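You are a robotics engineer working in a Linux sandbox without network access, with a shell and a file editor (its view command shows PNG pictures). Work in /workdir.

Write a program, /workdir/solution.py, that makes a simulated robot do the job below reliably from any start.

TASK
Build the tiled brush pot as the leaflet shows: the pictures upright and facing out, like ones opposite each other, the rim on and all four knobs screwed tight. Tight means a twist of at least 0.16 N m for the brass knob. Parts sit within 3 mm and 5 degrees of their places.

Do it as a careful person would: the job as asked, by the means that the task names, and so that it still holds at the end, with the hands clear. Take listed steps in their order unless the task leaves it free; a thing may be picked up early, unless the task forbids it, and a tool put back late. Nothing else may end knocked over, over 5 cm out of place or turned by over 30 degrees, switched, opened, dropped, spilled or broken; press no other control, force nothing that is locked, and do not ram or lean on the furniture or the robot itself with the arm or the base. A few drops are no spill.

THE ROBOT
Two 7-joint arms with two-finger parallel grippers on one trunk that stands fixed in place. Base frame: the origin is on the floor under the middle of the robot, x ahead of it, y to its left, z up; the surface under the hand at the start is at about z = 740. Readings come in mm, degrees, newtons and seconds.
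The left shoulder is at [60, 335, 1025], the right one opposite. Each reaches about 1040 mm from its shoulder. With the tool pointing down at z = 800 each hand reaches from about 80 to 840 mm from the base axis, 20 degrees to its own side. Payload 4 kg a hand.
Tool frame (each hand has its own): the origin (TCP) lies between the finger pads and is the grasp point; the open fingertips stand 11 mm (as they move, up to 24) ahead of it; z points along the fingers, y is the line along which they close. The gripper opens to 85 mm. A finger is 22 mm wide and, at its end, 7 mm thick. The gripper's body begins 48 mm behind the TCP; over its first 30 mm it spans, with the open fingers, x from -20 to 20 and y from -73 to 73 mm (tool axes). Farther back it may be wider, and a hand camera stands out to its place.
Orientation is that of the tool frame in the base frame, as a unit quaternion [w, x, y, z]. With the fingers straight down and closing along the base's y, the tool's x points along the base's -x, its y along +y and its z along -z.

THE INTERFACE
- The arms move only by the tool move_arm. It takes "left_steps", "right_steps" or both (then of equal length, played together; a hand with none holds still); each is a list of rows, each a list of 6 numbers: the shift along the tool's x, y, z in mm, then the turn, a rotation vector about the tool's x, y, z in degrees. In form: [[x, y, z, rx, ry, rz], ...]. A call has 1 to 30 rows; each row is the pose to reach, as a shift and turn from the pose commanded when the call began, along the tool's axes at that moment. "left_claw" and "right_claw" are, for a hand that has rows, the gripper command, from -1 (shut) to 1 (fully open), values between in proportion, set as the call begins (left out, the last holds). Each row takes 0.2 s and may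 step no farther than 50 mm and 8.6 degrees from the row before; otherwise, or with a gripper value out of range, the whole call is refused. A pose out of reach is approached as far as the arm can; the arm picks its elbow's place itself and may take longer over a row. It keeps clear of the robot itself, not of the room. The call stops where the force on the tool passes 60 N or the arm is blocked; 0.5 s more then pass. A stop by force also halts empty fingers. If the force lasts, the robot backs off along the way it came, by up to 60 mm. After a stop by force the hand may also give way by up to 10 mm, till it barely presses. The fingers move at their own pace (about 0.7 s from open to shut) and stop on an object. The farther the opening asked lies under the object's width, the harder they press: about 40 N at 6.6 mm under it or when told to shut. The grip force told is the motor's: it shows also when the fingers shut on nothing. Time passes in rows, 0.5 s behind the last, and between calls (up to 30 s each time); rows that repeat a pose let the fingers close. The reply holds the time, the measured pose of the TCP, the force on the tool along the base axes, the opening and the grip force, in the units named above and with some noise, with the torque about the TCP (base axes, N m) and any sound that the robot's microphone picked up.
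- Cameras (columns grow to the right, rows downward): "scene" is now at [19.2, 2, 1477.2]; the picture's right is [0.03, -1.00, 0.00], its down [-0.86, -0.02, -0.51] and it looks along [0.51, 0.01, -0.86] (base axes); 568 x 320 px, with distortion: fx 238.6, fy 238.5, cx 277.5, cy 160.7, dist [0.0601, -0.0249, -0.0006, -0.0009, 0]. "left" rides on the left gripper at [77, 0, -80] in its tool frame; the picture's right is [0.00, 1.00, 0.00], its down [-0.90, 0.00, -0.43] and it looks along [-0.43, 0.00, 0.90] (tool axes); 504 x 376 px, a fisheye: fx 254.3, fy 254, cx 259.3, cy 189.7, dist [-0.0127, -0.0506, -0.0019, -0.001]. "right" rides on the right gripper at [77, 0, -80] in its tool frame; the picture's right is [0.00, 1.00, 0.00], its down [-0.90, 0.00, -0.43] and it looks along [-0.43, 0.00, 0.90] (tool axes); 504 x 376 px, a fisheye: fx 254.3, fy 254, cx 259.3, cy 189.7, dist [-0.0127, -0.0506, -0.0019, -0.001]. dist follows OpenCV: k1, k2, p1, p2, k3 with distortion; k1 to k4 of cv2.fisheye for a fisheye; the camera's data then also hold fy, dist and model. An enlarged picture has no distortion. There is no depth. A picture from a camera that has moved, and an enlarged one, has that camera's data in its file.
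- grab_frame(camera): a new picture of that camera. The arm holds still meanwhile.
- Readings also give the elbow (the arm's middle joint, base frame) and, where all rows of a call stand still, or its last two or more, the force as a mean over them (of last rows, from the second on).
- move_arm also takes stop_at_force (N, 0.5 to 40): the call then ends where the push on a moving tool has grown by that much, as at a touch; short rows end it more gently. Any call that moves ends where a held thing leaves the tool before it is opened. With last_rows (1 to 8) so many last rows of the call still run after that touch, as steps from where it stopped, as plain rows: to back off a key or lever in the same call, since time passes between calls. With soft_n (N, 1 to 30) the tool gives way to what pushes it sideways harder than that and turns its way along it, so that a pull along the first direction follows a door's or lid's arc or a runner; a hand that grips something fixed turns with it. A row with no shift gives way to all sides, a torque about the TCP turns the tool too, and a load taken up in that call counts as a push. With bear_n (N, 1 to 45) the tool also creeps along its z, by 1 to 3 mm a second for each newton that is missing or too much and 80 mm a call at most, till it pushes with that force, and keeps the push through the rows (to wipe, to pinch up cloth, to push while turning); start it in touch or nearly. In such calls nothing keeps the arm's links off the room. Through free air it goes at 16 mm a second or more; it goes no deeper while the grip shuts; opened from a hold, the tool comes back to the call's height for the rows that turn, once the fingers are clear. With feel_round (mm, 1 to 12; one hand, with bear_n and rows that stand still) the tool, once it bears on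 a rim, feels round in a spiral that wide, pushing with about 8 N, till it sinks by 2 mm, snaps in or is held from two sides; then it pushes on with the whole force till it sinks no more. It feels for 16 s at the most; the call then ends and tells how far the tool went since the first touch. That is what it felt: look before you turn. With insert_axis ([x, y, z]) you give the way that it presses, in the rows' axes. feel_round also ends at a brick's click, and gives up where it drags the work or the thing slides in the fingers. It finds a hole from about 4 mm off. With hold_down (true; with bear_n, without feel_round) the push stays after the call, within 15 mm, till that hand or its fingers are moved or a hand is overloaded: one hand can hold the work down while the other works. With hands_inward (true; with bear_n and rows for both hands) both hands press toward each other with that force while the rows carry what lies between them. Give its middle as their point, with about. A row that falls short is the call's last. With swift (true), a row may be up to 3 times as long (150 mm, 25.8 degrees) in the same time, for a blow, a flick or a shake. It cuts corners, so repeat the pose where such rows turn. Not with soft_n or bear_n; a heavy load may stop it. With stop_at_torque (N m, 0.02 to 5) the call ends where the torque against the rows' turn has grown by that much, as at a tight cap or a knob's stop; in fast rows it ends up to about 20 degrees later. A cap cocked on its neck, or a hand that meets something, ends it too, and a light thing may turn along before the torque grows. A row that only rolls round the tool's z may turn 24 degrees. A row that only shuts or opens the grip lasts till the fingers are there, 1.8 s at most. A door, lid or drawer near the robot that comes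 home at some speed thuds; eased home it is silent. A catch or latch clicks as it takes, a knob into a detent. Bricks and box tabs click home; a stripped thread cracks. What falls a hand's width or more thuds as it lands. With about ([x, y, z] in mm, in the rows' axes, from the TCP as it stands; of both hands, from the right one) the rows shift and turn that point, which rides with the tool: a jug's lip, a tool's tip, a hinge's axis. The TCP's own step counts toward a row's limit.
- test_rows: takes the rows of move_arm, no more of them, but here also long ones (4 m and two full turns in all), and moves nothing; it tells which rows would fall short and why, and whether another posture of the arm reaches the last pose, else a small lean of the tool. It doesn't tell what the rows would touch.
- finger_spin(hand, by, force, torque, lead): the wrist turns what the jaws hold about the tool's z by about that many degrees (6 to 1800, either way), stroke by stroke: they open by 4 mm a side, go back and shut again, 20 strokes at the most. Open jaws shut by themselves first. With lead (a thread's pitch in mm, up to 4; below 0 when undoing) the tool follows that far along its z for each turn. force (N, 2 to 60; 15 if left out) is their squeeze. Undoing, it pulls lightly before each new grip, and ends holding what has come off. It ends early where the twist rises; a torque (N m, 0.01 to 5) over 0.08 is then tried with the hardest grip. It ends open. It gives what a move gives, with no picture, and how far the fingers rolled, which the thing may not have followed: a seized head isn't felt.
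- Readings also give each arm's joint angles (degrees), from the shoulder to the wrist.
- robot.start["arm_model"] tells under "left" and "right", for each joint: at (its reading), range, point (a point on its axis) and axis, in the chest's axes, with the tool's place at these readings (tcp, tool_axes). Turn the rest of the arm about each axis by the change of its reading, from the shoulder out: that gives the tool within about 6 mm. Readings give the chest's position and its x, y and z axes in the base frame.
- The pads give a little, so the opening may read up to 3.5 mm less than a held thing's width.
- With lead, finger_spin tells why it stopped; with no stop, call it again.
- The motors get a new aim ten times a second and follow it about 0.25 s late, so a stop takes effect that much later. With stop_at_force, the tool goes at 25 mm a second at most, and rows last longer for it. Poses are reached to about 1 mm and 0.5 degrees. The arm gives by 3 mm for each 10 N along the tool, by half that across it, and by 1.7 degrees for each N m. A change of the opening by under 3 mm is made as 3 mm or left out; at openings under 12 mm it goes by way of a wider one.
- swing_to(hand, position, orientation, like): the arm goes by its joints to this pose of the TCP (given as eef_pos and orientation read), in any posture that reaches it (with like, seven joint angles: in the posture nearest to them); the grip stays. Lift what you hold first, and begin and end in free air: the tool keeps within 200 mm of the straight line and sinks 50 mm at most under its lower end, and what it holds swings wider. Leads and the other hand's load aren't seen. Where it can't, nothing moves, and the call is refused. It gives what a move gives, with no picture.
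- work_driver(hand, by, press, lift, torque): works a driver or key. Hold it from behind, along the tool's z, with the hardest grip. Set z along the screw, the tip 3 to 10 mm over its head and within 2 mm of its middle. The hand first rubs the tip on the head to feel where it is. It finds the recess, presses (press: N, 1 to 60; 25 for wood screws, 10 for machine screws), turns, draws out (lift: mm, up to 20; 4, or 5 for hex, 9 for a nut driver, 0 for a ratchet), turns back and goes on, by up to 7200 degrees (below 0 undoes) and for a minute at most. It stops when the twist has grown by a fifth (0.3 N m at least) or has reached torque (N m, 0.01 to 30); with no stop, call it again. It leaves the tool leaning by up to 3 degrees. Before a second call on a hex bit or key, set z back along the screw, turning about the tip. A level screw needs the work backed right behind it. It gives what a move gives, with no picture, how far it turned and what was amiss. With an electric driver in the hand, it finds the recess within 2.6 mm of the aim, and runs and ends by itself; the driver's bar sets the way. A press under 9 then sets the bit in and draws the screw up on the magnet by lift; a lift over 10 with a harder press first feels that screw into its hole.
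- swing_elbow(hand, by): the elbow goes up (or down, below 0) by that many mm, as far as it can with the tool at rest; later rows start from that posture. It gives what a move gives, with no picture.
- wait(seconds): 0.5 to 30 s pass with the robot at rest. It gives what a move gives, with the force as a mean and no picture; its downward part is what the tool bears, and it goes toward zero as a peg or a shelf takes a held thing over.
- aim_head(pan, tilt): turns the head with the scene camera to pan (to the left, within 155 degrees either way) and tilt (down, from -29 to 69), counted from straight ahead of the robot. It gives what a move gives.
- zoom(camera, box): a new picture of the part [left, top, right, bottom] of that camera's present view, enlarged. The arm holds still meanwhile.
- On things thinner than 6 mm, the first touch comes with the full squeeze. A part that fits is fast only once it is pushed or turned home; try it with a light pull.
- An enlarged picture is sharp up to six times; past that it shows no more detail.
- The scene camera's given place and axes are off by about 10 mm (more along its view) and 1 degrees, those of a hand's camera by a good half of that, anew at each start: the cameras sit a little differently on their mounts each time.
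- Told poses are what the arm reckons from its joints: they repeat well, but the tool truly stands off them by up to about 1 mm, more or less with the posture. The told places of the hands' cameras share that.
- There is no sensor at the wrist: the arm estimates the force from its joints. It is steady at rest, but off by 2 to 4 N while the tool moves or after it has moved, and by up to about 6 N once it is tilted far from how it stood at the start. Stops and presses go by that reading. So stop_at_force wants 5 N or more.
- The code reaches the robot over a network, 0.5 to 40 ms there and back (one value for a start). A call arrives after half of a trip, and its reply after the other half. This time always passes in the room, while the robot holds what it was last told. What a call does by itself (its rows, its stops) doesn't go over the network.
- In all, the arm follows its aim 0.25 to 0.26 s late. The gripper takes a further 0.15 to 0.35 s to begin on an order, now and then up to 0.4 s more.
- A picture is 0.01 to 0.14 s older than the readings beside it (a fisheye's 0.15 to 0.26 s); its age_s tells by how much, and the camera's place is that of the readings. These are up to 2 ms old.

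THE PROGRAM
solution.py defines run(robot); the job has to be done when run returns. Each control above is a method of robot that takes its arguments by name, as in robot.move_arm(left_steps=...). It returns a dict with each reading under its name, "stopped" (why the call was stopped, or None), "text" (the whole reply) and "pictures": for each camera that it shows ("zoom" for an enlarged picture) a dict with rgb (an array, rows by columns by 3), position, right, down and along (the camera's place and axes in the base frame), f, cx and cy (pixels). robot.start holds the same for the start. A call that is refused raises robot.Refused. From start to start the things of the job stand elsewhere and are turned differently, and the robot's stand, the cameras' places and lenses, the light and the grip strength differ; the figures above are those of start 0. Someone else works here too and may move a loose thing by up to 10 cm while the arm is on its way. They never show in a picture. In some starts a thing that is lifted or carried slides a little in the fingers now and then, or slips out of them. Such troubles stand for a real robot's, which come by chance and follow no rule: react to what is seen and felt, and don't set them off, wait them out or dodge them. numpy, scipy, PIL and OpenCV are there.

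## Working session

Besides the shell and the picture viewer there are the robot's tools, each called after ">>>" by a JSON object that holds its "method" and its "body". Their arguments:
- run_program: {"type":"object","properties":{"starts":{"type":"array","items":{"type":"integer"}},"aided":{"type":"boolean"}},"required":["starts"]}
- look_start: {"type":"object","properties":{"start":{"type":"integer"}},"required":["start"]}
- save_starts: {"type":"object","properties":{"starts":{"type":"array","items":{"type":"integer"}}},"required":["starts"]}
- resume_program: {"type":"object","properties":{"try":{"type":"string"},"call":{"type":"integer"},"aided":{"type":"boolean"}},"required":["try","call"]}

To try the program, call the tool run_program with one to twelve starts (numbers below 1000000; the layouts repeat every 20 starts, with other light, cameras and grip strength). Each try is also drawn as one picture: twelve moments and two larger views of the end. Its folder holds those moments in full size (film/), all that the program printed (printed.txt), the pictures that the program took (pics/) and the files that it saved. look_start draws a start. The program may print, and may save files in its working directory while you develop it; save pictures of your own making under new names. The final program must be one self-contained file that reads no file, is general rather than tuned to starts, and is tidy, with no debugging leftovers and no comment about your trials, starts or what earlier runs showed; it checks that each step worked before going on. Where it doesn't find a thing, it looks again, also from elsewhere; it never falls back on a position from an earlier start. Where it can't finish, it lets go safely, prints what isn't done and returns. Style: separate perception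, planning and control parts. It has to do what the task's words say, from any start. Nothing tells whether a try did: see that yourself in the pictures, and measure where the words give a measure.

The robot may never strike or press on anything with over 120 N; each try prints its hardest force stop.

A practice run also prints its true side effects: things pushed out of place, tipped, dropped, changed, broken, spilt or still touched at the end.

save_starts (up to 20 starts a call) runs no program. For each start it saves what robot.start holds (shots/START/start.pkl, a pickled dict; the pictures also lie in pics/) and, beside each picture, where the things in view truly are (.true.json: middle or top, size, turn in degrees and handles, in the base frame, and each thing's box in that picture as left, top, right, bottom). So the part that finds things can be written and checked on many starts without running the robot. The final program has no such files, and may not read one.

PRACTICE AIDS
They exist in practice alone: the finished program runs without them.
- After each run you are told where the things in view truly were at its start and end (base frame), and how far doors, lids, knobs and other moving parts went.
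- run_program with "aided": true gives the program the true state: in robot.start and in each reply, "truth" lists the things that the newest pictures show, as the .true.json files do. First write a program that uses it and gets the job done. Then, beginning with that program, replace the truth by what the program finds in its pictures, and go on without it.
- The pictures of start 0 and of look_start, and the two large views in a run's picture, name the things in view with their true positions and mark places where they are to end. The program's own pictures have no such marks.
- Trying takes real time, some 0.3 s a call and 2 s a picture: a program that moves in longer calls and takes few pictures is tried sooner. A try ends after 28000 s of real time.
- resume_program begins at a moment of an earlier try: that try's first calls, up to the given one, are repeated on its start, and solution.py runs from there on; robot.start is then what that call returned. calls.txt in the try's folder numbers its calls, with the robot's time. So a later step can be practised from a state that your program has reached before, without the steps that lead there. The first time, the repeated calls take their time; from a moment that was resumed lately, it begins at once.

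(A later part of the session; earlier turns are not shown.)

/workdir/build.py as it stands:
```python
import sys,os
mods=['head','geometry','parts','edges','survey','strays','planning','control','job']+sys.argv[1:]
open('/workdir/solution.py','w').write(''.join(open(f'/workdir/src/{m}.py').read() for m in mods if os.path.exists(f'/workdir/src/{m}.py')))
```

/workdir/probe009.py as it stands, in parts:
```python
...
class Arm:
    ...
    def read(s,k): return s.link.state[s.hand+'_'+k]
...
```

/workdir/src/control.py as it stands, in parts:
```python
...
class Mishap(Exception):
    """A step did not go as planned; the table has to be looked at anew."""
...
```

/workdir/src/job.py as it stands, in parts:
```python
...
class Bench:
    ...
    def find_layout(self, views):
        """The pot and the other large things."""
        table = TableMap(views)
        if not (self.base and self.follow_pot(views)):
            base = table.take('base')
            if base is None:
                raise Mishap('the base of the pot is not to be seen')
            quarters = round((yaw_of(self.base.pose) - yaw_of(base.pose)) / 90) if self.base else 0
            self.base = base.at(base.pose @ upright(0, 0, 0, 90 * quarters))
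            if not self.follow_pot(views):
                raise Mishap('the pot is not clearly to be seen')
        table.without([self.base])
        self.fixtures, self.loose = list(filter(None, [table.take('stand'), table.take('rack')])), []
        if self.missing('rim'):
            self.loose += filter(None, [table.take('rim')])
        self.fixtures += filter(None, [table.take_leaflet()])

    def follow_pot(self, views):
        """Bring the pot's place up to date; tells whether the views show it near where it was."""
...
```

>>> {"method": "run_program", "body": {"starts": [0], "aided": true}}

```text
start 0: the program ran to its end; ended at 194 s after 138 calls; force stops 0; side effects: none; picture: runs/010_start0/film.png
truly, at the start (base frame, mm): pot base middle [454.0, 30.0, 809.0], turned 167.0 degrees; grooved post middle [389.0, 162.0, 804.0], turned -84.0 degrees; tall fish tile middle [431.0, -215.0, 802.0], turned -90.0 degrees; grooved post middle [451.0, 168.0, 804.0], turned 6.0 degrees; tall flower tile middle [493.0, -215.0, 802.0], turned -90.0 degrees; grooved post middle [512.0, 175.0, 804.0], turned -84.0 degrees; tall fish tile middle [555.0, -215.0, 802.0], turned -90.0 degrees; grooved post middle [574.0, 181.0, 804.0], turned -174.0 degrees; tall flower tile middle [617.0, -215.0, 802.0], turned -90.0 degrees; square rim middle [511.0, 336.0, 746.0], turned -172.0 degrees; brass knob middle [580.0, 49.0, 749.0], turned -54.0 degrees; brass knob middle [334.0, -307.0, 749.0], turned -30.0 degrees; brass knob middle [493.0, -431.0, 749.0], turned -72.0 degrees; brass knob middle [482.0, -301.0, 749.0], turned 106.0 degrees; tile rack middle [524.0, -215.0, 759.0], turned -90.0 degrees; peg stand middle [482.0, 172.0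, 757.0], turned -84.0 degrees
truly, at the end (base frame, mm): pot base middle [454.0, 30.0, 809.0], turned 167.0 degrees; grooved post middle [389.0, 162.0, 804.0], turned -84.0 degrees; tall fish tile middle [431.0, -215.0, 802.0], turned -90.0 degrees; grooved post middle [451.0, 168.0, 804.0], turned 6.0 degrees; tall flower tile middle [493.0, -215.0, 802.0], turned -90.0 degrees; grooved post middle [512.0, 175.0, 804.0], turned -84.0 degrees; tall fish tile middle [555.0, -215.0, 802.0], turned -90.0 degrees; grooved post middle [574.0, 181.0, 804.0], turned -174.0 degrees; tall flower tile middle [617.0, -215.0, 802.0], turned -90.0 degrees; square rim middle [511.0, 336.0, 746.0], turned -172.0 degrees; brass knob middle [580.0, 49.0, 749.0], turned -54.0 degrees; brass knob middle [334.0, -307.0, 749.0], turned -30.0 degrees; brass knob middle [493.0, -431.0, 749.0], turned -72.0 degrees; brass knob middle [482.0, -301.0, 749.0], turned 106.0 degrees; unfired yellow dish middle [384.0, 590.0, 750.0], turned -83.0 degrees; unfired yellow dish middle [471.0, 590.0, 750.0], turned -95.0 degrees
[18|24] Looking again: the pot is not clearly to be seen.
[35|47] Looking again: the pot is not clearly to be seen.
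[52|71] Looking again: the pot is not clearly to be seen.
[69|95] Looking again: the pot is not clearly to be seen.
[86|118] Looking again: the pot is not clearly to be seen.
[103|142] Looking again: the pot is not clearly to be seen.
[120|166] Looking again: the pot is not clearly to be seen.
[137|189] Looking again: the pot is not clearly to be seen.
end t 194.1 calls 138 pictures 64 cpu 15
```

```bash
cd /workdir; head -30 runs/010_start0/log.txt | cut -c1-220
```

```text
[0|0] > take_stock 
[1|3]       move_a r 11 {} [ 329.7 -520.3 1085.2] F [-1.3 -1.6 -0.9] w 85.1 j [-58   3 -24  96   1  80 144] 
[2|5]       move_a l 9 {} [ 449.6  379.9 1084.6] F [-1.9  0.4 -1.3] w 85.1 j [-27  12 -25  86   5  82 155] 
[4|7]       move_a l 8 {} [ 620.5  330.1 1084. ] F [-2.1  0.1 -0.4] w 85.1 j [-10  38 -25  48  15  96 152] 
[6|10]       move_a l 10 {} [ 600.9   60.4 1084.8] F [-0.7  2.4  0.6] w 85.1 j [ 19  47 -28  29  21 105 153] 
[8|12]       move_a l 7 {} [ 439.8   60.  1085. ] F [-0.3 -0.2 -0.6] w 85.1 j [ 13  25 -36  72  14  87 148] 
[10|15]       move_a l 13 {} [ 332.   520.3 1084.5] F [-0.3 -0.7 -0.3] w 85.1 j [-35   3   0  96   0  80 145] 
[11|17]       move_a r 9 {} [ 450.6 -379.9 1084.5] F [ 0.8 -0.5  1.2] w 85.1 j [-38  15 -41  85  10  83 149] 
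[13|19]       move_a r 8 {} [ 619.2 -329.3 1084.4] F [-1.1 -2.1  0.1] w 85.1 j [-14  40 -38  47  23  97 147] 
[15|22]       move_a r 10 {} [ 599.6  -59.9 1085. ] F [-0.5 -1.7  0.1] w 85.1 j [ 17  48 -38  30  29 105 150] 
[17|24]       move_a r 7 {} [ 439.6  -61.3 1085.1] F [-0.1 -2.4 -0.4] w 85.1 j [  7  27 -47  72  20  88 144] 
[18|24]   fit#0 follow_pot basex1 v0x8 s0.12 n2301 d[-1.7  0.1 -0.1] r[ 0.   0.  -0.4] 
[18|24] PRINT Looking again: the pot is not clearly to be seen.
[18|24] > take_stock 
[19|28]       move_a r 11 {} [ 449.1 -379.8 1084.4] F [-0.5 -1.3 -1.9] w 85.1 j [-35  14 -35  86   8  82 151] 
[21|30]       move_a r 8 {} [ 620.2 -329.5 1084.9] F [ 0.3 -0.5 -1.2] w 85.1 j [-13  39 -33  47  20  97 149] 
[23|32]       move_a r 10 {} [ 599.5  -60.1 1084.8] F [-1.1 -2.  -0.9] w 85.1 j [ 18  48 -35  30  26 105 151] 
[25|34]       move_a r 7 {} [ 439.8  -60.7 1084.8] F [ 0.5 -1.4 -0.7] w 85.1 j [  9  26 -43  72  18  87 145] 
[27|38]       move_a r 13 {} [ 331.9 -519.2 1082.9] F [ 0.  -2.7 -0.5] w 85.1 j [-43   3  -8  96   0  80 144] 
[28|41]       move_a l 9 {} [ 449.7  379.9 1085.2] F [-3.7  0.3 -0.1] w 85.1 j [-19  11 -14  86   3  82 157] 
[30|43]       move_a l 8 {} [ 619.8  330.2 1084.8] F [-2.1  0.8 -0.1] w 85.1 j [ -6  37 -16  48   9  96 155] 
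[32|45]       move_a l 10 {} [ 600.8   60.3 1085.7] F [-0.4  0.8  0.7] w 85.1 j [ 20  46 -21  31  15 103 154] 
[34|47]       move_a l 7 {} [ 440.3   60.8 1085. ] F [-0.2  1.8 -0.4] w 85.1 j [ 18  23 -26  72  10  86 152] 
[35|47]   fit#1 follow_pot basex1 v8x8 s0.15 n2365 d[ 7.7 -1.4 -0.1] r[ 0.  -0.  -0.3] 
[35|47]   fit#2 follow_pot basex1 v8x8 s0.14 n2362 d[ 5.7 -2.1 -0.1] r[ 0.  -0.   0.3] 
[35|47] PRINT Looking again: the pot is not clearly to be seen.
[35|47] > take_stock 
[36|52]       move_a l 11 {} [ 449.9  379.7 1086.1] F [-0.7  0.2 -0.1] w 85.1 j [-15  11  -9  85   2  82 158] 
[38|54]       move_a l 8 {} [ 620.5  329.4 1085.3] F [-1.5  0.3 -0.2] w 85.1 j [ -4  36 -11  48   7  95 156] 
[40|56]       move_a l 10 {} [ 599.4   59.8 1083.8] F [-0.2  1.   0.8] w 85.1 j [ 22  45 -15  31  11 103 156] 
```

```bash
cd /workdir; python - <<'E'
p=open('src/job.py').read()
p=p.replace("""        if not (self.base and self.follow_pot(views)):""","""        if not (self.mounted and self.follow_pot(views)):""")
p=p.replace("""            if not self.follow_pot(views):
                raise Mishap('the pot is not clearly to be seen')
        table""","""        table""")
open('src/job.py','w').write(p)
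E
python build.py debug
```

```text
(no output)
```

>>> {"method": "run_program", "body": {"starts": [0], "aided": true}}

```text
start 0: the program ran to its end; ended at 612 s after 370 calls; force stops 0; side effects: none; picture: runs/011_start0/film.png
truly, at the start (base frame, mm): pot base middle [454.0, 30.0, 809.0], turned 167.0 degrees; grooved post middle [389.0, 162.0, 804.0], turned -84.0 degrees; tall fish tile middle [431.0, -215.0, 802.0], turned -90.0 degrees; grooved post middle [451.0, 168.0, 804.0], turned 6.0 degrees; tall flower tile middle [493.0, -215.0, 802.0], turned -90.0 degrees; grooved post middle [512.0, 175.0, 804.0], turned -84.0 degrees; tall fish tile middle [555.0, -215.0, 802.0], turned -90.0 degrees; grooved post middle [574.0, 181.0, 804.0], turned -174.0 degrees; tall flower tile middle [617.0, -215.0, 802.0], turned -90.0 degrees; square rim middle [511.0, 336.0, 746.0], turned -172.0 degrees; brass knob middle [580.0, 49.0, 749.0], turned -54.0 degrees; brass knob middle [334.0, -307.0, 749.0], turned -30.0 degrees; brass knob middle [493.0, -431.0, 749.0], turned -72.0 degrees; brass knob middle [482.0, -301.0, 749.0], turned 106.0 degrees; tile rack middle [524.0, -215.0, 759.0], turned -90.0 degrees; peg stand middle [482.0, 172.0, 757.0], turned -84.0 degrees
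truly, at the end (base frame, mm): pot base middle [454.0, 30.0, 809.0], turned 168.0 degrees; grooved post middle [419.0, 83.0, 804.0], turned -13.0 degrees; tall fish tile middle [431.0, -215.0, 802.0], turned -90.0 degrees; grooved post middle [400.0, -4.0, 804.0], turned -103.0 degrees; tall flower tile middle [493.0, -215.0, 802.0], turned -90.0 degrees; grooved post middle [507.0, 65.0, 804.0], turned -103.0 degrees; tall fish tile middle [497.0, 20.0, 807.0], turned 77.0 degrees; grooved post middle [488.0, -23.0, 804.0], turned 76.0 degrees; tall flower tile middle [617.0, -215.0, 802.0], turned -90.0 degrees; square rim middle [511.0, 336.0, 746.0], turned -172.0 degrees; brass knob middle [580.0, 49.0, 749.0], turned -54.0 degrees; brass knob middle [334.0, -307.0, 749.0], turned -30.0 degrees; brass knob middle [493.0, -431.0, 749.0], turned -72.0 degrees; brass knob middle [482.0, -301.0, 749.0], turned 106.0 degrees; unfired yellow dish middle [384.0, 590.0, 750.0], turned -83.0 degrees; unfired yellow dish middle [471.0, 590.0, 750.0], turned -95.0 degrees
[180|281] Looking again: no fish part is to be seen.
[207|324] Looking again: no fish part is to be seen.
[234|370] Looking again: no fish part is to be seen.
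[261|417] Looking again: no fish part is to be seen.
[288|463] Looking again: no fish part is to be seen.
[315|510] Looking again: no fish part is to be seen.
[342|558] Looking again: no fish part is to be seen.
[369|605] Looking again: no fish part is to be seen.
end t 612.3 calls 370 pictures 149 cpu 65
```

```bash
cd /workdir; awk -F'[][|]' '$2<=181' runs/011_start0/log.txt | cut -c1-200 | tail -n +12
```

```text
[18|24] > calibrate 
[19|29]       move_a r 8 {} [470.6  34.1 944.9] F [ 0.7 -2.9  0.7] w 85.1 j [ 19  44 -44  71  30  75 139] 
[20|29]   fit#0 calibrate basex1 v8x1 s0.54 n368 d[ -2.7   1.5 -10.7] r[ 0.2  0.2 -0.4] vs truth [ -0.7  -0.5 -10.2] yaw -89.4
[21|32]       move_a r 14 {} [442.1  49.1 945.2] F [-0.2 -3.8 -0.3] w 85.1 j [ 30  38 -25  74  16  70  65] 
[22|32]   fit#1 calibrate basex1 v9x1 s0.44 n443 d[ -4.5   2.7 -10.4] r[ 0.2 -0.  -0.3] vs truth [-2.5  0.7 -9.9] yaw -89.3
[23|36]       move_a r 15 {} [474.1  43.4 945.6] F [ 0.3 -0.8 -0.1] w 85.1 j [37 26 -5 95  3 37 -2] 
[24|36]   fit#2 calibrate basex1 v10x1 s0.45 n345 d[ -1.    6.2 -10.3] r[-0.1 -0.2 -0.4] vs truth [ 1.   4.2 -9.8] yaw -89.4
[25|40]       move_a r 15 {} [451.3  31.4 944.1] F [ 0.2 -2.  -0.4] w 85.1 j [ 51  35  15  77  -9  68 -73] 
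[26|40]   fit#3 calibrate basex1 v11x1 s0.47 n399 d[ -1.4   3.7 -10.2] r[-0.3 -0.  -0.4] vs truth [ 0.6  1.7 -9.7] yaw -89.4
[27|43]       move_a r 12 {} [450.9   3.6 945.4] F [ 0.3 -1.2 -0.4] w 85.1 j [  55   29   29   91  -25   58 -120] 
[28|43]   fit#4 calibrate basex1 v12x1 s0.47 n404 d[ -1.4   4.3 -10.8] r[-0.1  0.3 -0.3] vs truth [  0.6   2.3 -10.3] yaw -89.3
[28|43] < calibrate 
[28|43] > calibrate 
[29|46]       move_a r 15 {} [ 390.8 -259.9 1014.3] F [ 0.6 -1.9 -1.5] w 85.1 j [ 24   9  15 102  -3  73  -3] 
[30|50]       move_a r 15 {} [ 329.4 -519.2 1087.2] F [ 1.  -2.7  1. ] w 85.1 j [ -3   1  33  97  -1  80 146] 
[31|54]       move_a l 16 {} [466.1  25.3 947.1] F [-1.3  0.4  0.5] w 85.1 j [ 17  35 -33  81  20  68 145] 
[32|54]   fit#5 calibrate basex1 v13x1 s0.42 n414 d[ 8.4 -4.4 -8.1] r[ 0.1  0.6 -0.1] vs truth [ 7.5 -3.5 -7.6] yaw -89.6
[33|57]       move_a l 14 {} [442.2   9.4 945. ] F [-0.8  0.8  0.2] w 85.1 j [ 30  31 -14  83   8  65  71] 
[34|57]   fit#6 calibrate basex1 v14x1 s0.50 n411 d[ 5.   7.  -8.8] r[-0.4  0.3  0.3] vs truth [ 4.1  7.9 -8.4] yaw -89.1
[35|61]       move_a l 15 {} [471.3  16.2 944.7] F [-1.2  2.4 -0.5] w 85.1 j [ 41  21   6 103  -5  35   4] 
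[36|61]   fit#7 calibrate basex1 v15x1 s0.43 n402 d[ -3.7   2.4 -11.2] r[-0.3 -0.3  0.3] vs truth [ -4.6   3.3 -10.7] yaw -89.1
[37|65]       move_a l 15 {} [449.   28.  944.8] F [-0.5 -1.6  1. ] w 85.1 j [ 55  31  28  86 -15  66 -66] 
[38|65]   fit#8 calibrate basex1 v16x1 s0.54 n402 d[-6.4 -5.8 -8.1] r[ 0.4 -0.2  0.3] vs truth [-7.3 -4.8 -7.7] yaw -89.2
[39|68]       move_a l 12 {} [446.   54.6 945. ] F [-0.6  1.6 -0.3] w 85.1 j [  60   26   41   99  -29   57 -113] 
[40|68]   fit#9 calibrate basex1 v17x1 s0.47 n406 d[  2.4 -10.2  -6.6] r[0.4 0.4 0.4] vs truth [ 1.5 -9.3 -6.1] yaw -89.1
[40|68] < calibrate 
[40|68]   fit#10 take_stock standx1 v0x8 s0.54 n1108 d[-7.1  4.  -0.2] r[ 0. -0.  0.] 
[40|68]   fit#11 take_stock rackx1 v0x8 s0.55 n1163 d[-0.5 -0.6 -0.4] r[-0.  -0.   0.1] 
[40|68]   fit#12 take_stock rimx1 v0x8 s0.64 n1803 d[-2.   4.2 -0.1] r[-0.  -0.   1.6] 
[40|68] > inspect 
[41|73]       move_a l 16 {} [429.2 -48.3 967.7] F [-2.5  1.3 -1.2] w 85.1 j [ 51  36  14  70 -11  78 -29] 
[42|77]       move_a l 18 {} [ 412.7 -147.8  989.4] F [-1.1  2.1  2.1] w 85.1 j [ 48  42 -10  54   7  83  62] 
[43|77]   fit#13 <genexpr> tilex1 v18x1 s0.68 n80 d[ 1.9 -0.4 -1.2] r[-0.3 -0.2 -0.5] vs truth [ 1.4  0.1 -2. ] yaw 179.6
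[44|77]   fit#14 <genexpr> tilex1 v19x1 s0.65 n94 d[ 2.1 -0.1 -1.2] r[-0.1 -0.5 -0.2] vs truth [ 1.6  0.4 -2.1] yaw 179.8
[45|77]   fit#15 <genexpr> tilex1 v20x1 s0.62 n94 d[ 1.6  0.  -1. ] r[-0.1 -0.4 -0.2] vs truth [ 1.   0.4 -1.9] yaw 179.9
[46|77]   fit#16 <genexpr> tilex1 v21x1 s0.47 n92 d[ 1.5  0.3 -1.2] r[ 0.1 -0.5 -0. ] vs truth [ 1.   0.6 -2. ] yaw -179.9
[47|81]       move_a l 18 {} [ 330.9  520.2 1084.4] F [-0.2  0.8  0.6] w 85.1 j [-12   2  24  97  -1  80 147] 
[48|87]       move_a r 26 {} [ 633.7 -146.5  985.9] F [ 0.4 -1.9  1.1] w 85.1 j [ 35  48  47  53 -32  89 -59] 
[49|87]   fit#17 <genexpr> tilex1 v22x1 s0.76 n82 d[-1.6 -0.1 -0.4] r[-0.   0.3  0.3] vs truth [-2.2  0.2 -1.2] yaw -179.6
[49|87] < inspect 
[49|87] > inspect 
[50|92]       move_a r 24 {} [ 327.7 -519.1 1085.7] F [-0.3 -1.5 -0.8] w 85.1 j [ -1   1  36  97  -1  80 147] 
[51|95]       move_a l 11 {} [371.7 222.6 990.3] F [-1.6  1.4  0.1] w 85.1 j [ 15   7  -3 110   0  63 100] 
[52|95]   fit#18 <genexpr> postx1 v23x1 s0.62 n120 d[ 1.   0.2 -0.4] r[-0.1 -0.1  0. ] vs truth [ 0.4  1.  -0. ] yaw -90.0
[52|95]   fit#19 <genexpr> postx1 v23x1 s0.69 n133 d[ 0.8  0.  -0.2] r[-0.2 -0.  -0.3] vs truth [0.1 0.8 0.1] yaw -0.3
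[52|95]   fit#20 <genexpr> postx1 v23x1 s0.73 n143 d[ 0.6 -0.  -0.1] r[-0.2  0.1 -0.4] vs truth [-0.1  0.8  0.2] yaw 89.6
[52|95]   fit#21 <genexpr> postx1 v23x1 s0.62 n101 d[ 0.8  0.2 -0.3] r[-0.1  0.   0. ] vs truth [0.2 1.  0. ] yaw -180.0
[53|95]   fit#22 <genexpr> postx1 v24x1 s0.50 n141 d[ 0.4  0.2 -0. ] r[ 0.  -0.1  0.2] vs truth [0.1 0.4 0.3] yaw -179.7
[53|95]   fit#23 <genexpr> postx1 v24x1 s0.56 n160 d[ 0.2 -0.1  0.1] r[-0.2  0.1 -0.4] vs truth [-0.1  0.2  0.4] yaw -90.4
[53|95]   fit#24 <genexpr> postx1 v24x1 s0.73 n132 d[ 0.1 -0.1  0.2] r[-0.2  0.1 -0.3] vs truth [-0.2  0.2  0.5] yaw -0.3
[53|95]   fit#25 <genexpr> postx1 v24x1 s0.69 n113 d[ 0.4  0.2 -0. ] r[ 0.1 -0.1  0.3] vs truth [0.2 0.4 0.3] yaw 90.3
[54|95]   fit#26 <genexpr> postx1 v25x1 s0.53 n187 d[ 0.7  0.2 -0.2] r[ 0.1 -0.1  0.1] vs truth [-0.2  0.9  0.1] yaw 90.1
[54|95]   fit#27 <genexpr> postx1 v25x1 s0.45 n208 d[ 0.3 -0.1  0. ] r[-0.2  0.3 -0.9] vs truth [-0.7  0.6  0.4] yaw 179.1
[54|95]   fit#28 <genexpr> postx1 v25x1 s0.68 n144 d[ 0.6  0.1 -0.2] r[ 0.1 -0.   0.1] vs truth [-0.3  0.9  0.1] yaw -89.9
[54|95]   fit#29 <genexpr> postx1 v25x1 s0.78 n137 d[ 0.7  0.2 -0.3] r[ 0.1 -0.1  0.1] vs truth [-0.2  0.9  0.1] yaw 0.1
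[55|95]   fit#30 <genexpr> postx1 v26x1 s0.43 n191 d[ 0.7  0.2 -0. ] r[ 0.  -0.   0.2] vs truth [0.1 0.5 0.3] yaw -179.8
[55|95]   fit#31 <genexpr> postx1 v26x1 s0.49 n191 d[0.7 0.2 0. ] r[ 0.  -0.   0.1] vs truth [0.  0.5 0.4] yaw -89.9
[55|95]   fit#32 <genexpr> postx1 v26x1 s0.70 n144 d[0.6 0.2 0.1] r[ 0.  -0.1  0.1] vs truth [0.  0.5 0.5] yaw 0.1
[55|95]   fit#33 <genexpr> postx1 v26x1 s0.63 n143 d[0.6 0.2 0.1] r[ 0. -0.  0.] vs truth [0.  0.5 0.4] yaw 90.1
[55|95] < inspect 
[55|95]   fit#34 take_stock knobx1 v0x8 s0.52 n501 d[1.1 0.5 0.1] r[ 0.  0. -0.] 
[55|95]   fit#35 take_stock knobx1 v0x8 s0.51 n603 d[ 1.8  2.2 -0. ] r[ 0.  0. -0.] 
[55|95]   fit#36 take_stock knobx1 v0x8 s0.56 n479 d[ 3.6 -2.   0.2] r[ 0.  0. -0.] 
[55|95]   fit#37 take_stock knobx1 v0x8 s0.60 n707 d[ 1.6 -0.5  0.4] r[ 0.  0. -0.] 
[55|95] < take_stock 
[55|95] > do_step ('post', None, [0, 1, 2, 3])
[55|95] > pick ('left', 'post', array([573.8, 181.6, 751.7]), 1, 'tilt', 0)
[56|99]       move_a l 1 {'left_claw': 0.08235294117647052} [371.6 222.7 990.3] F [-1.8  1.3  0.1] w 46.2 j [ 15   7  -3 110   0  63 100] 
[57|104]       move_a l 20 {} [573.8 182.  898. ] F [-0.4  1.6  1. ] w 46.2 j [ 29  38  24  81 -16  63  -8] 
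[58|104]   fit#38 <genexpr> postx1 v27x1 s0.49 n186 d[-0.1 -0.1  0.4] r[0.1 0.1 0.1] vs truth [-0.1  0.6  0.6] yaw 89.8
[58|104]   fit#39 <genexpr> postx1 v27x1 s0.43 n186 d[-0.1 -0.1  0.3] r[0.1 0.  0. ] vs truth [-0.1  0.6  0.5] yaw 179.7
[58|104]   fit#40 <genexpr> postx1 v27x1 s0.62 n138 d[-0.1 -0.1  0.2] r[ 0.1 -0.  -0. ] vs truth [-0.1  0.7  0.4] yaw -90.4
[58|104]   fit#41 <genexpr> postx1 v27x1 s0.70 n138 d[-0.  -0.1  0.3] r[0.1 0.  0.2] vs truth [-0.1  0.6  0.5] yaw -0.2
[58|104] < pick False
[58|104] < do_step 
[58|104] > do_step ('post', None, [0, 1, 2, 3])
[58|104] > pick ('left', 'post', array([573.8, 181.6, 752. ]), 0, 'tilt', 0)
[59|105]       move_a l 3 {} [574.3 181.9 898. ] F [-0.2  1.1  0.5] w 46.2 j [ 29  39  24  80 -16  63  -8] 
[60|105]   fit#42 <genexpr> postx1 v28x1 s0.70 n138 d[ 0.  -0.2  0.2] r[0. 0. 0.] vs truth [-0.1  0.4  0.7] yaw -0.2
[60|105]   fit#43 <genexpr> postx1 v28x1 s0.47 n201 d[ 0.  -0.2  0.2] r[-0.  -0.   0.1] vs truth [-0.1  0.4  0.8] yaw 89.9
[60|105]   fit#44 <genexpr> postx1 v28x1 s0.44 n186 d[-0.  -0.2  0.2] r[ 0.  -0.  -0.1] vs truth [-0.1  0.4  0.7] yaw 179.7
[60|105]   fit#45 <genexpr> postx1 v28x1 s0.63 n138 d[-0.  -0.2  0.1] r[ 0.  -0.1 -0.1] vs truth [-0.1  0.4  0.6] yaw -90.3
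[61|106]       move_a l 1 {} [573.8 181.2 883. ] F [-1.5  0.9  0.6] w 46.2 j [ 29  40  23  82 -17  61  -7] 
[62|108]       move_a l 9 {'stop_at_force': 8.0} [573.6 182.4 846.3] F [-0.3  1.4  2.1] w 46.2 j [ 28  42  22  84 -18  56  -7] 
[63|110]       move_a l 1 {'left_claw': -1.0} [574.6 182.  847.1] F [0.  0.2 2.1] w 24.1 j [ 28  42  22  84 -18  56  -7] 
[64|112]       move_a l 4 {} [575.1 182.1 881.9] F [-1.7  0.8 -1.3] w 24.1 j [ 29  40  23  82 -16  61  -8] 
[64|112] < pick True
[64|112] > mount 
[65|113]       move_a l 4 {} [574.9 181.3 999.7] F [-0.7  2.1 -0.6] w 24.1 j [ 30  34  26  70 -14  78 -10] 
[66|117]       move_a l 16 {} [492.   -5.3 999.2] F [-0.9  0.9  0.3] w 24.1 j [37 34 -1 66  0 78 64] 
[67|118]       move_a l 3 {} [492.1  -4.  985.1] F [0.  1.4 1.1] w 24.1 j [36 35 -1 68  0 76 65] 
[68|118]   fit#46 follow_pot basex1 v29x1 s0.45 n330 d[-0.   0.1  0.2] r[ 0. -0.  0.] vs truth [-0.3  0.5  0.7] yaw -89.7
[68|118]   fit#47 follow_pot basex1 v29x1 s0.44 n330 d[ 0.1 -0.   0.1] r[ 0. -0. -0.] vs truth [-0.3  0.5  0.7] yaw -89.7
[69|118]   fit#48 check_load postx1 v30x1 s0.69 n108 d[ 0.1  0.5 -0.8] r[-0.4  0.2  0.2] vs truth [ 0.   1.  -0.1] yaw 0.3
[70|119]       move_a l 3 {} [487.1 -24.8 985.7] F [-2.2  1.7 -0.5] w 24.1 j [39 36 -1 66  1 77 62] 
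[70|119] > lower 
[71|120]       move_a l 1 {} [487.1 -24.7 978. ] F [-1.6  1.9  0.1] w 24.1 j [38 36 -1 67  0 76 62] 
[71|120]    homed [-0.3  0.1  0. ] ang [0.  0.1 0.2]
[72|122]       move_a l 7 {'stop_at_force': 6.0} [487.4 -24.7 968.2] F [-1.3  0.5  1. ] w 24.1 j [38 37 -1 68  1 74 62] 
[73|127]       move_a l 24 {'stop_at_force': 6.0} [487.4 -25.  856.6] F [-1.4  1.6  0.7] w 24.1 j [39 43  0 78  0 58 63] 
[74|130]       move_a l 8 {'stop_at_force': 6.0} [487.3 -24.9 847.1] F [0.3 0.6 0.8] w 24.1 j [39 44  0 78  0 57 62] STOP
[75|131]       move_a l 4 {'stop_at_force': 6.0} [486.9 -24.8 847.2] F [0.1 0.9 0.9] w 24.1 j [39 43  0 79  0 56 62] STOP
[75|131] < lower True
[76|132]       move_a l 1 {'left_claw': 0.08235294117647052} [486.9 -24.8 847.2] F [0.1 0.9 0.6] w 45.9 j [39 43  0 79  0 56 62] 
[77|134]       move_a l 6 {} [487.2 -25.3 899.2] F [-0.1  2.1 -0.9] w 45.9 j [39 40 -1 75  1 64 62] 
[78|134]   fit#49 mount postx1 v31x1 s0.53 n125 d[-0.3 -0.4 -0.5] r[ 0.4  0.  -0.2] vs truth [0.4 0.3 0.3] yaw 0.1
[78|134] < mount 
[78|134] < do_step 
[78|134] > do_step ('post', None, [1, 2, 3])
[78|134] > pick ('left', 'post', array([511.8, 175. , 752. ]), 1, 'tilt', 0)
[79|135]       move_a l 1 {} [486.6 -24.5 928.8] F [ 0.2  1.1 -1.7] w 45.9 j [39 38 -1 73  1 68 62] 
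[80|138]       move_a l 16 {} [512.9 174.6 930.3] F [-1.5  0.5  0.2] w 45.9 j [ 35  30  26  91 -14  62 -11] 
[81|140]       move_a l 5 {} [511.1 175.9 896.9] F [-1.   1.9  0.2] w 45.9 j [ 35  32  26  94 -16  57  -9] 
[82|140]   fit#50 <genexpr> postx1 v32x1 s0.58 n201 d[-0.3  0.5  0.4] r[0.1 0.1 0.4] vs truth [-0.4 -0.3  0.9] yaw 0.1
[82|140]   fit#51 <genexpr> postx1 v32x1 s0.53 n186 d[-0.5  0.5  0.3] r[0.1 0.2 0.2] vs truth [-0.6 -0.3  0.8] yaw 89.9
[82|140]   fit#52 <genexpr> postx1 v32x1 s0.58 n144 d[-0.3  0.5  0.4] r[0.1 0.1 0.3] vs truth [-0.4 -0.3  0.9] yaw -180.0
[82|140]   fit#53 <genexpr> postx1 v32x1 s0.66 n144 d[-0.2  0.5  0.5] r[0.1 0.1 0.4] vs truth [-0.4 -0.3  1. ] yaw -89.9
[82|140] < pick False
[82|140] < do_step 
[82|140] > do_step ('post', None, [1, 2, 3])
[82|140] > pick ('left', 'post', array([389.1, 162.5, 752. ]), 2, 'tilt', 0)
[83|142]       move_a l 6 {} [389.3 161.5 898.6] F [-1.   1.1  0.2] w 45.9 j [ 47  20  26 114 -12  48 -19] 
[84|142]   fit#54 <genexpr> postx1 v33x1 s0.59 n186 d[-0.4 -0.2  0.2] r[-0.2  0.4  0.1] vs truth [-0.4  0.2  0.7] yaw 0.1
[84|142]   fit#55 <genexpr> postx1 v33x1 s0.52 n186 d[-0.4 -0.2  0.1] r[-0.2  0.4  0. ] vs truth [-0.4  0.2  0.6] yaw 90.1
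[84|142]   fit#56 <genexpr> postx1 v33x1 s0.63 n138 d[-0.4 -0.2  0.2] r[-0.2  0.4  0.1] vs truth [-0.4  0.2  0.6] yaw -179.8
[84|142]   fit#57 <genexpr> postx1 v33x1 s0.72 n138 d[-0.4 -0.2  0.3] r[-0.2  0.4  0.1] vs truth [-0.3  0.2  0.8] yaw -89.8
[84|142] < pick False
[84|142] < do_step 
[84|142] > do_step ('post', None, [1, 2, 3])
[84|142] > pick ('left', 'post', array([388.3, 162.1, 752.3]), 2, 'tilt', 0)
[85|143]       move_a l 3 {} [389.1 162.6 898.4] F [-1.4  1.3 -0.3] w 45.9 j [ 47  20  27 114 -12  48 -20] 
[86|143]   fit#58 <genexpr> postx1 v34x1 s0.70 n144 d[-0.4 -0.   0.3] r[ 0.  -0.2 -0. ] vs truth [-0.8  0.2  1. ] yaw -89.8
[86|143]   fit#59 <genexpr> postx1 v34x1 s0.59 n186 d[-0.6 -0.1  0.3] r[ 0.   0.1 -0. ] vs truth [-1.   0.2  1. ] yaw 0.2
[86|143]   fit#60 <genexpr> postx1 v34x1 s0.52 n186 d[-0.7 -0.   0.2] r[ 0.   0.  -0.1] vs truth [-1.   0.2  1. ] yaw 90.1
[86|143]   fit#61 <genexpr> postx1 v34x1 s0.63 n138 d[-0.6 -0.   0.3] r[ 0. -0. -0.] vs truth [-0.9  0.2  1. ] yaw -179.9
[87|144]       move_a l 1 {} [387.8 162.4 883.1] F [-0.1  1.8  0.6] w 45.9 j [ 46  22  26 115 -13  46 -19] 
[88|147]       move_a l 9 {'stop_at_force': 8.0} [388.1 162.  847.2] F [-0.6 -1.   0.3] w 45.9 j [ 44  25  23 118 -16  38 -15] 
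[89|148]       move_a l 1 {'left_claw': -1.0} [388.6 162.1 847.4] F [-1.3  0.3  0.5] w 24.1 j [ 44  25  23 118 -16  38 -15] 
[90|149]       move_a l 4 {} [388.8 162.1 882.2] F [-0.6  0.5 -1.5] w 24.1 j [ 46  21  25 115 -13  45 -18] 
[90|149] < pick True
[90|149] > mount 
[91|151]       move_a l 4 {} [ 388.6  162.2 1000.1] F [-1.   0.3 -2. ] w 24.1 j [ 50  11  29 103  -6  66 -25] 
[92|153]       move_a l 11 {} [416.1  64.2 999.5] F [-1.5  1.3 -1.4] w 24.1 j [ 64  23  40  90 -15  71 -98] 
[93|155]       move_a l 3 {} [414.6  65.5 985.6] F [-1.2  0.5  0.1] w 24.1 j [ 64  24  40  92 -15  69 -98] 
[94|155]   fit#62 follow_pot basex2 v35x1 s0.45 n555 d[-0.3 -0.8  0. ] r[-0.   0.  -0.1] vs truth [-0.6 -0.3  0.7] yaw -89.8
[94|155]   fit#63 follow_pot basex1 v35x1 s0.40 n306 d[ 0.1 -0.1 -0.2] r[-0.   0.1  0.2] vs truth [-0.5 -0.4  0.6] yaw -89.6
[95|155]   fit#64 check_load postx1 v36x1 s0.56 n126 d[ 0.2  0.  -0.7] r[ 0.  0. -0.] vs truth [-0.3 -0.5 -0.4] yaw -90.5
[96|156]       move_a l 1 {} [419.5  83.5 985.2] F [-0.7  0.7 -1.8] w 24.1 j [ 62  22  40  94 -15  68 -96] 
[96|156] > lower 
[97|156]       move_a l 1 {} [419.4  84.  977.8] F [ 0.  0. -1.] w 24.1 j [ 62  23  40  95 -16  67 -95] 
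[97|156]    homed [0.1 0.4 0.2] ang [-0.  -0.   0.1]
[98|158]       move_a l 7 {'stop_at_force': 6.0} [419.8  83.7 967.5] F [-1.   0.7 -0.9] w 24.1 j [ 62  24  39  96 -16  65 -95] 
[99|164]       move_a l 24 {'stop_at_force': 6.0} [419.2  84.1 856.8] F [-0.7  1.1  0.2] w 24.1 j [ 58  33  35 105 -25  48 -88] 
[100|166]       move_a l 9 {'stop_at_force': 6.0} [419.2  83.5 847.2] F [-0.8  1.8  0.7] w 24.1 j [ 58  34  35 106 -25  47 -87] STOP
[101|167]       move_a l 4 {'stop_at_force': 6.0} [418.8  83.6 847.2] F [ 0.   1.2 -0.1] w 24.1 j [ 58  34  35 106 -25  47 -87] STOP
[101|167] < lower True
[102|168]       move_a l 1 {'left_claw': 0.08235294117647052} [418.   82.5 847.2] F [-0.9  0.6 -0.8] w 45.9 j [ 58  34  35 106 -25  47 -87] 
[103|170]       move_a l 6 {} [418.   82.8 899. ] F [-1.7 -0.2 -0.8] w 45.9 j [ 60  29  37 102 -21  55 -91] 
[104|170]   fit#65 mount postx1 v37x1 s0.43 n124 d[-0.3 -0.4 -0. ] r[-0.7  0.1 -0.4] vs truth [0.2 0.  0.6] yaw -90.0
[104|170] < mount 
[104|170] < do_step 
[104|170] > do_step ('post', None, [1, 3])
[104|170] > pick ('left', 'post', array([511.5, 175.6, 752.5]), 1, 'tilt', 0)
[105|171]       move_a l 1 {} [418.1  83.1 913.8] F [ 0.1  0.4 -1.8] w 45.9 j [ 61  28  38 101 -20  57 -92] 
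[106|174]       move_a l 11 {} [512.1 175.3 913.8] F [-0.8  1.7  0.5] w 45.9 j [ 31  30  19  92 -11  59 -15] 
[107|175]       move_a l 3 {} [511.5 176.  899.3] F [-1.4  0.5  1. ] w 45.9 j [ 31  31  18  93 -11  57 -14] 
[108|175]   fit#66 <genexpr> postx1 v38x1 s0.66 n144 d[ 0.2 -0.2  0.1] r[-0.  -0.   0.1] vs truth [-0.2 -0.5  1.1] yaw -89.8
[108|175]   fit#67 <genexpr> postx1 v38x1 s0.59 n201 d[ 0.1 -0.2 -0.1] r[-0. -0.  0.] vs truth [-0.3 -0.5  1. ] yaw 0.1
[108|175]   fit#68 <genexpr> postx1 v38x1 s0.55 n186 d[-0.  -0.2 -0.1] r[-0.   0.1  0. ] vs truth [-0.4 -0.5  0.9] yaw 90.1
[108|175]   fit#69 <genexpr> postx1 v38x1 s0.58 n144 d[ 0.2 -0.2 -0. ] r[-0. -0.  0.] vs truth [-0.2 -0.5  1. ] yaw -179.9
[109|176]       move_a l 1 {} [512.2 175.6 883.2] F [-2.   0.4  0.5] w 45.9 j [ 30  32  18  94 -12  54 -13] 
[110|178]       move_a l 9 {'stop_at_force': 8.0} [511.9 175.9 846.7] F [-0.8  0.6 -0.3] w 45.9 j [ 30  36  18  97 -14  49 -11] 
[111|180]       move_a l 1 {'left_claw': -1.0} [511.5 175.1 847.1] F [-2.2  0.5 -1.7] w 24.1 j [ 31  36  18  97 -14  49 -12] 
[112|181]       move_a l 4 {} [512.  175.1 881.6] F [-1.   1.1 -0.4] w 24.1 j [ 31  33  19  94 -12  54 -13] 
[112|181] < pick True
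[112|181] > mount 
[113|183]       move_a l 4 {} [ 512.   176.4 1000.1] F [-0.7  0.7 -3. ] w 24.1 j [ 32  25  21  83  -9  72 -16] 
[114|184]       move_a l 4 {} [486.9  67.6 998.9] F [-1.2  0.9 -0.5] w 24.1 j [ 40  28  14  78  -7  74 -12] 
[115|185]       move_a l 3 {} [487.6  68.9 985.1] F [-1.6 -0.4 -0.5] w 24.1 j [ 40  29  14  79  -6  72 -13] 
[116|185]   fit#70 follow_pot basex3 v39x1 s0.44 n510 d[-0.4  0.4  0.3] r[ 0.   0.  -0.1] vs truth [0.1 0.  0.9] yaw -89.7
[116|185]   fit#71 follow_pot basex1 v39x1 s0.40 n303 d[-0.1  0.1 -0.1] r[0.  0.  0.1] vs truth [-0.   0.2  0.7] yaw -89.7
[117|185]   fit#72 check_load postx1 v40x1 s0.63 n126 d[-0.1  0.1  0. ] r[ 0.4 -0.   0.1] vs truth [-0.2  0.1  0.1] yaw -90.4
[118|186]       move_a l 1 {} [505.5  64.1 983.6] F [-2.4  0.6 -2.4] w 24.1 j [ 40  31  16  76  -8  73 -11] 
[118|186] > lower 
[119|187]       move_a l 1 {} [507.1  63.8 978.2] F [-1.4  1.8 -0.4] w 24.1 j [ 40  31  15  77  -8  72 -11] 
[120|188]       move_a l 1 {} [506.2  64.9 975.8] F [-1.9  0.4 -1.4] w 24.1 j [ 40  31  15  76  -8  72 -11] 
[121|188]       move_a l 1 {} [507.2  63.7 977.7] F [-2.5  1.1 -1.6] w 24.1 j [ 39  31  15  76  -8  72 -11] 
[122|189]       move_a l 1 {} [506.4  65.  976.3] F [-2.2  1.  -1.4] w 24.1 j [ 39  31  15  77  -8  72 -10] 
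[122|189]    homed [-0.4  0.4 -0.4] ang [-0.2  0.2 -0.2]
[123|191]       move_a l 6 {'stop_at_force': 6.0} [506.4  64.4 967.2] F [-2.1  0.1 -0.3] w 24.1 j [ 40  31  15  78  -8  70 -11] 
[124|196]       move_a l 24 {'stop_at_force': 6.0} [506.1  64.  854.7] F [-0.9 -0.3  1.4] w 24.1 j [ 39  39  13  87 -10  54 -10] 
[125|198]       move_a l 8 {'stop_at_force': 6.0} [506.1  64.5 846.8] F [-1.9 -0.4  1.2] w 24.1 j [ 38  40  13  88 -10  53  -9] STOP
[126|200]       move_a l 4 {'stop_at_force': 6.0} [506.5  64.9 846.7] F [-0.9 -0.9  0.7] w 24.1 j [ 38  40  13  87 -10  53  -9] STOP
[126|200] < lower True
[127|201]       move_a l 1 {'left_claw': 0.08235294117647052} [507.1  65.9 846.8] F [-1.6  0.8  1.2] w 45.9 j [ 38  40  13  87 -10  53  -9] 
[128|202]       move_a l 6 {} [507.3  65.9 898.6] F [-2.4  1.1 -0.4] w 45.9 j [ 38  36  13  84  -9  60 -10] 
[129|202]   fit#73 mount postx1 v41x1 s0.48 n120 d[0.5 0.6 0. ] r[-0.   0.4 -0.1] vs truth [-0.7 -0.2  0.7] yaw -89.8
[129|202] < mount 
[129|202] < do_step 
[129|202] > do_step ('post', None, [3])
[129|202] > pick ('left', 'post', array([450.9, 169. , 751.6]), 3, 'tilt', 0)
[130|203]       move_a l 1 {} [506.9  65.  928.7] F [-1.9  1.7 -0.9] w 45.9 j [ 38  34  13  81  -8  64 -11] 
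[131|205]       move_a l 4 {} [450.3 169.6 928.8] F [-1.3  1.1 -0.8] w 45.9 j [ 36  22  19 102  -8  56 -19] 
[132|206]       move_a l 5 {} [451.3 168.9 897.4] F [-2.4  1.5  1.6] w 45.9 j [ 35  25  18 104  -9  51 -19] 
[133|206]   fit#74 <genexpr> postx1 v42x1 s0.63 n186 d[-0.8  0.   0.4] r[-0.2  0.3  0. ] vs truth [-0.  -0.   0.5] yaw 0.2
[133|206]   fit#75 <genexpr> postx1 v42x1 s0.69 n138 d[-0.7  0.   0.5] r[-0.1  0.3  0. ] vs truth [ 0.1 -0.   0.6] yaw 90.1
[133|206]   fit#76 <genexpr> postx1 v42x1 s0.60 n138 d[-0.7  0.   0.5] r[-0.1  0.2  0.1] vs truth [ 0.1 -0.1  0.5] yaw -179.8
[133|206]   fit#77 <genexpr> postx1 v42x1 s0.57 n186 d[-0.8 -0.   0.3] r[-0.1  0.2  0.1] vs truth [-0.  -0.1  0.4] yaw -89.8
[133|206] < pick False
[133|206] < do_step 
[133|206] > do_step ('post', None, [3])
[133|206] > pick ('left', 'post', array([449.9, 168.9, 752.1]), 3, 'tilt', 0)
[134|207]       move_a l 3 {} [450.1 168.9 897.7] F [-1.5  1.7  2.1] w 45.9 j [ 35  25  18 104 -10  51 -18] 
[135|207]   fit#78 <genexpr> postx1 v43x1 s0.68 n144 d[ 0.2 -0.   0.1] r[-0. -0.  0.] vs truth [ 0.3 -0.1  0.7] yaw 90.2
[135|207]   fit#79 <genexpr> postx1 v43x1 s0.61 n138 d[ 0.1 -0.   0.1] r[-0.   0.1  0. ] vs truth [ 0.2 -0.1  0.7] yaw -179.8
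[135|207]   fit#80 <genexpr> postx1 v43x1 s0.56 n186 d[ 0. -0.  0.] r[-0.   0.1  0.1] vs truth [ 0.1 -0.1  0.6] yaw -89.8
[135|207]   fit#81 <genexpr> postx1 v43x1 s0.62 n186 d[ 0.  -0.   0.1] r[-0.   0.2  0.1] vs truth [ 0.1 -0.1  0.7] yaw 0.2
[136|208]       move_a l 1 {} [450.6 169.  883.4] F [-1.9  0.9  0. ] w 45.9 j [ 35  27  17 105 -10  50 -18] 
[137|211]       move_a l 9 {'stop_at_force': 8.0} [450.2 169.3 845.9] F [-0.7  0.2  0.5] w 45.9 j [ 33  30  16 108 -12  42 -16] 
[138|212]       move_a l 1 {'left_claw': -1.0} [450.1 169.4 846.1] F [-0.8  0.3  0.6] w 24.1 j [ 33  30  16 108 -12  42 -16] 
[139|213]       move_a l 4 {} [449.9 169.  881.1] F [-2.   0.8 -0.7] w 24.1 j [ 35  26  19 106 -11  48 -16] 
[139|213] < pick True
[139|213] > mount 
[140|215]       move_a l 4 {} [450.4 168.8 999.4] F [-1.4  0.9 -1.6] w 24.1 j [ 37  18  20  94  -7  68 -21] 
[141|219]       move_a l 16 {} [404.6  15.6 999. ] F [ 0.2  1.9 -0.6] w 24.1 j [38 24 -4 84  1 71 58] 
[142|220]       move_a l 3 {} [403.5  15.7 984.1] F [-1.5  0.5  1.2] w 24.1 j [38 24 -4 86  1 68 58] 
[143|220]   fit#82 follow_pot basex4 v44x1 s0.42 n731 d[0.3 0.4 0.1] r[ 0. -0. -0.] vs truth [0.3 0.5 0.8] yaw -89.7
[143|220]   fit#83 follow_pot basex1 v44x1 s0.43 n275 d[-0.1  0.2 -0.3] r[0.  0.1 0.2] vs truth [0.2 0.7 0.5] yaw -89.5
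[144|220]   fit#84 check_load postx1 v45x1 s0.65 n108 d[ 0.1  0.9 -0.4] r[-0.2  0.2  0.1] vs truth [ 0.6  0.4 -0.8] yaw 90.2
[145|221]       move_a l 3 {} [399.9  -4.  984.2] F [-0.3  1.5 -1. ] w 24.1 j [40 26 -5 84  2 69 56] 
[145|221] > lower 
[146|222]       move_a l 1 {} [398.9  -5.  976.4] F [-0.9  1.5 -0.3] w 24.1 j [41 26 -5 85  2 69 56] 
[147|223]       move_a l 1 {} [400.2  -4.7 976.6] F [-2.2  1.1  1. ] w 24.1 j [40 26 -5 85  2 68 56] 
[148|223]       move_a l 1 {} [399.   -3.5 976.5] F [-0.7 -0.1  0.6] w 24.1 j [40 26 -5 85  2 68 56] 
[149|224]       move_a l 1 {} [399.5  -4.8 976.2] F [-1.3  1.2  0.1] w 24.1 j [41 26 -5 84  2 69 55] 
[149|224]    homed [-0.1  0.3 -0.2] ang [0.4 0.1 0.2]
[150|226]       move_a l 6 {'stop_at_force': 6.0} [399.6  -4.6 966.7] F [-1.2  0.9  0.7] w 24.1 j [40 26 -5 86  2 66 56] 
[151|231]       move_a l 24 {'stop_at_force': 6.0} [400.1  -4.6 855.7] F [-1.2  0.7  0. ] w 24.1 j [41 34 -5 96  3 49 54] 
[152|234]       move_a l 9 {'stop_at_force': 6.0} [399.5  -4.4 846.3] F [-1.7  1.1 -0.2] w 24.1 j [41 36 -5 96  4 48 54] STOP
[153|235]       move_a l 4 {'stop_at_force': 6.0} [399.9  -4.  846.2] F [-1.8  0.4 -0.5] w 24.1 j [40 36 -5 96  4 48 55] STOP
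[153|235] < lower True
[154|236]       move_a l 1 {'left_claw': 0.08235294117647052} [399.9  -4.  846.2] F [-1.6  0.5 -0.6] w 45.9 j [40 36 -5 96  4 48 55] 
[155|238]       move_a l 6 {} [400.1  -3.7 898.5] F [-0.8  1.4 -1.5] w 45.9 j [40 31 -6 92  3 56 55] 
[156|238]   fit#85 mount postx1 v46x1 s0.49 n125 d[ 0.1  0.5 -0.2] r[ 0.4 -0.1 -0.1] vs truth [-0.2  1.   0.4] yaw 90.4
[156|238] < mount 
[156|238] < do_step 
[156|238] > do_step ('tile', 'fish', [0, 1, 2, 3])
[156|238] > pick ('right', 'tile', array([ 557. , -214.8,  750.4]), 0, 'tilt', 0)
[157|240]       move_a r 1 {'right_claw': -0.2941176470588235} [ 328.1 -518.6 1085.4] F [-1.5 -3.3 -0.4] w 29.6 j [ -1   1  35  97  -1  80 147] 
[158|242]       move_a l 6 {} [ 400.5   -3.4 1084.7] F [-1.2 -0.7 -1.6] w 45.9 j [39 23 -8 69  2 87 56] 
[159|245]       move_a l 14 {} [ 331.2  520.9 1084.3] F [-1.  -0.1 -0.2] w 45.9 j [-10   2  26  97  -1  80 147] 
[160|249]       move_a r 15 {} [ 447.1 -360.6  987.2] F [ 1.  -1.3  0.3] w 29.6 j [ 21  15  33 102  -9  65  21] 
[161|252]       move_a r 16 {} [ 555.3 -213.8  896.6] F [-1.8 -3.   0.2] w 29.6 j [ 41  41  49  88 -33  65 -75] 
[162|252]   fit#86 <genexpr> tilex1 v47x1 s0.61 n94 d[-2.1  0.8  0.4] r[-0.3  0.5  0.1] vs truth [-0.5  1.1 -1.7] yaw -0.0
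[163|253]       move_a r 1 {} [ 554.9 -213.8  882. ] F [-0.8 -2.8  0.6] w 29.6 j [ 41  42  48  89 -33  64 -75] 
[164|256]       move_a r 9 {'stop_at_force': 8.0} [ 554.5 -213.7  842.2] F [ 0.8 -1.7  0.7] w 29.6 j [ 40  45  46  91 -36  58 -73] 
[165|257]       move_a r 1 {'right_claw': -1.0} [ 554.6 -213.8  842.2] F [ 1.1 -1.7  0.7] w 6.7 j [ 40  45  46  91 -36  58 -73] 
[166|258]       move_a r 5 {} [ 554.4 -213.3  882.9] F [ 1.4 -2.6 -1.4] w 6.7 j [ 41  42  48  88 -33  63 -76] 
[166|258] < pick True
[166|258] > mount 
[167|260]       move_a r 4 {} [ 554.7 -213.1  996.5] F [ 0.2 -1.1 -1.6] w 6.7 j [ 42  35  52  77 -27  79 -81] 
[168|265]       move_a r 24 {} [497.3  21.  995.8] F [ 1.4 -2.  -0.2] w 6.7 j [43 36 10 63 -6 79 42] 
[169|266]       move_a r 3 {} [497.6  21.5 980.9] F [ 1.3 -1.2 -1.4] w 6.7 j [43 37  9 65 -6 77 42] 
[170|266]   fit#87 follow_pot basex5 v48x1 s0.27 n866 d[-0.6  0.   0.1] r[-0.  -0.   0.1] vs truth [-1.3  0.7  0.6] yaw -90.4
[170|266]   fit#88 follow_pot basex1 v48x1 s0.41 n286 d[0.3 0.  0.3] r[-0.  -0.1  0.1] vs truth [-1.   0.8  0.9] yaw -90.3
[171|266]   fit#89 check_load tilex1 v49x1 s0.56 n97 d[-0.8  1.2  0.2] r[ 0.1  0.1 -0. ] vs truth [-1.4  0.5 -0.7] yaw 0.3
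[172|267]       move_a r 1 {} [497.5  19.4 981.7] F [-0.9 -2.5 -1.3] w 6.7 j [43 37  9 66 -6 77 43] 
[172|267] > lower 
[173|269]       move_a r 5 {} [497.7  20.1 951. ] F [-1.7 -1.7 -0.8] w 6.7 j [43 38  9 69 -6 72 43] 
[173|269]    homed [-0.3  0.1 -0.5] ang [0.1 0.1 0. ]
[174|271]       move_a r 6 {'stop_at_force': 6.0} [498.   19.9 942.1] F [ 1.7 -1.3 -0.7] w 6.7 j [44 38 11 70 -7 71 44] 
[175|275]       move_a r 19 {'stop_at_force': 6.0} [497.7  19.9 856.6] F [ 0.3 -1.9 -0.3] w 6.7 j [43 43  9 77 -8 59 45] 
[176|277]       move_a r 8 {'stop_at_force': 6.0} [497.7  19.9 847.5] F [-1.4 -1.3 -0.6] w 6.7 j [43 44  9 78 -8 58 45] STOP
[177|278]       move_a r 4 {'stop_at_force': 6.0} [496.6  20.  847.4] F [-0.9 -2.  -0.3] w 6.7 j [44 44  9 78 -7 57 44] STOP
[177|278] < lower True
[178|280]       move_a r 1 {'right_claw': -0.2941176470588235} [496.8  19.3 847.5] F [-0.4 -1.4  0.1] w 30.0 j [44 44  9 78 -7 57 44] 
[179|281]       move_a r 6 {} [497.9  19.4 901.6] F [ 0.4 -2.5 -0.3] w 30.0 j [44 40  9 74 -6 65 43] 
[180|281]   fit#90 mount tilex1 v50x1 s0.72 n41 d[-0.2 -0.1  0.2] r[-0.  -0.  -0.1] vs truth [-0.2  1.  -0.6] yaw 0.6
[180|281] < mount 
[180|281] < do_step 
[180|281] > do_step ('tile', 'fish', [2])
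[180|281] PRINT Looking again: no fish part is to be seen.
[180|281] > take_stock 
[181|283]       move_a r 6 {} [ 497.4   19.4 1084.3] F [-0.7 -1.8 -1.5] w 30.0 j [42 35  9 49 -5 95 41] 
```

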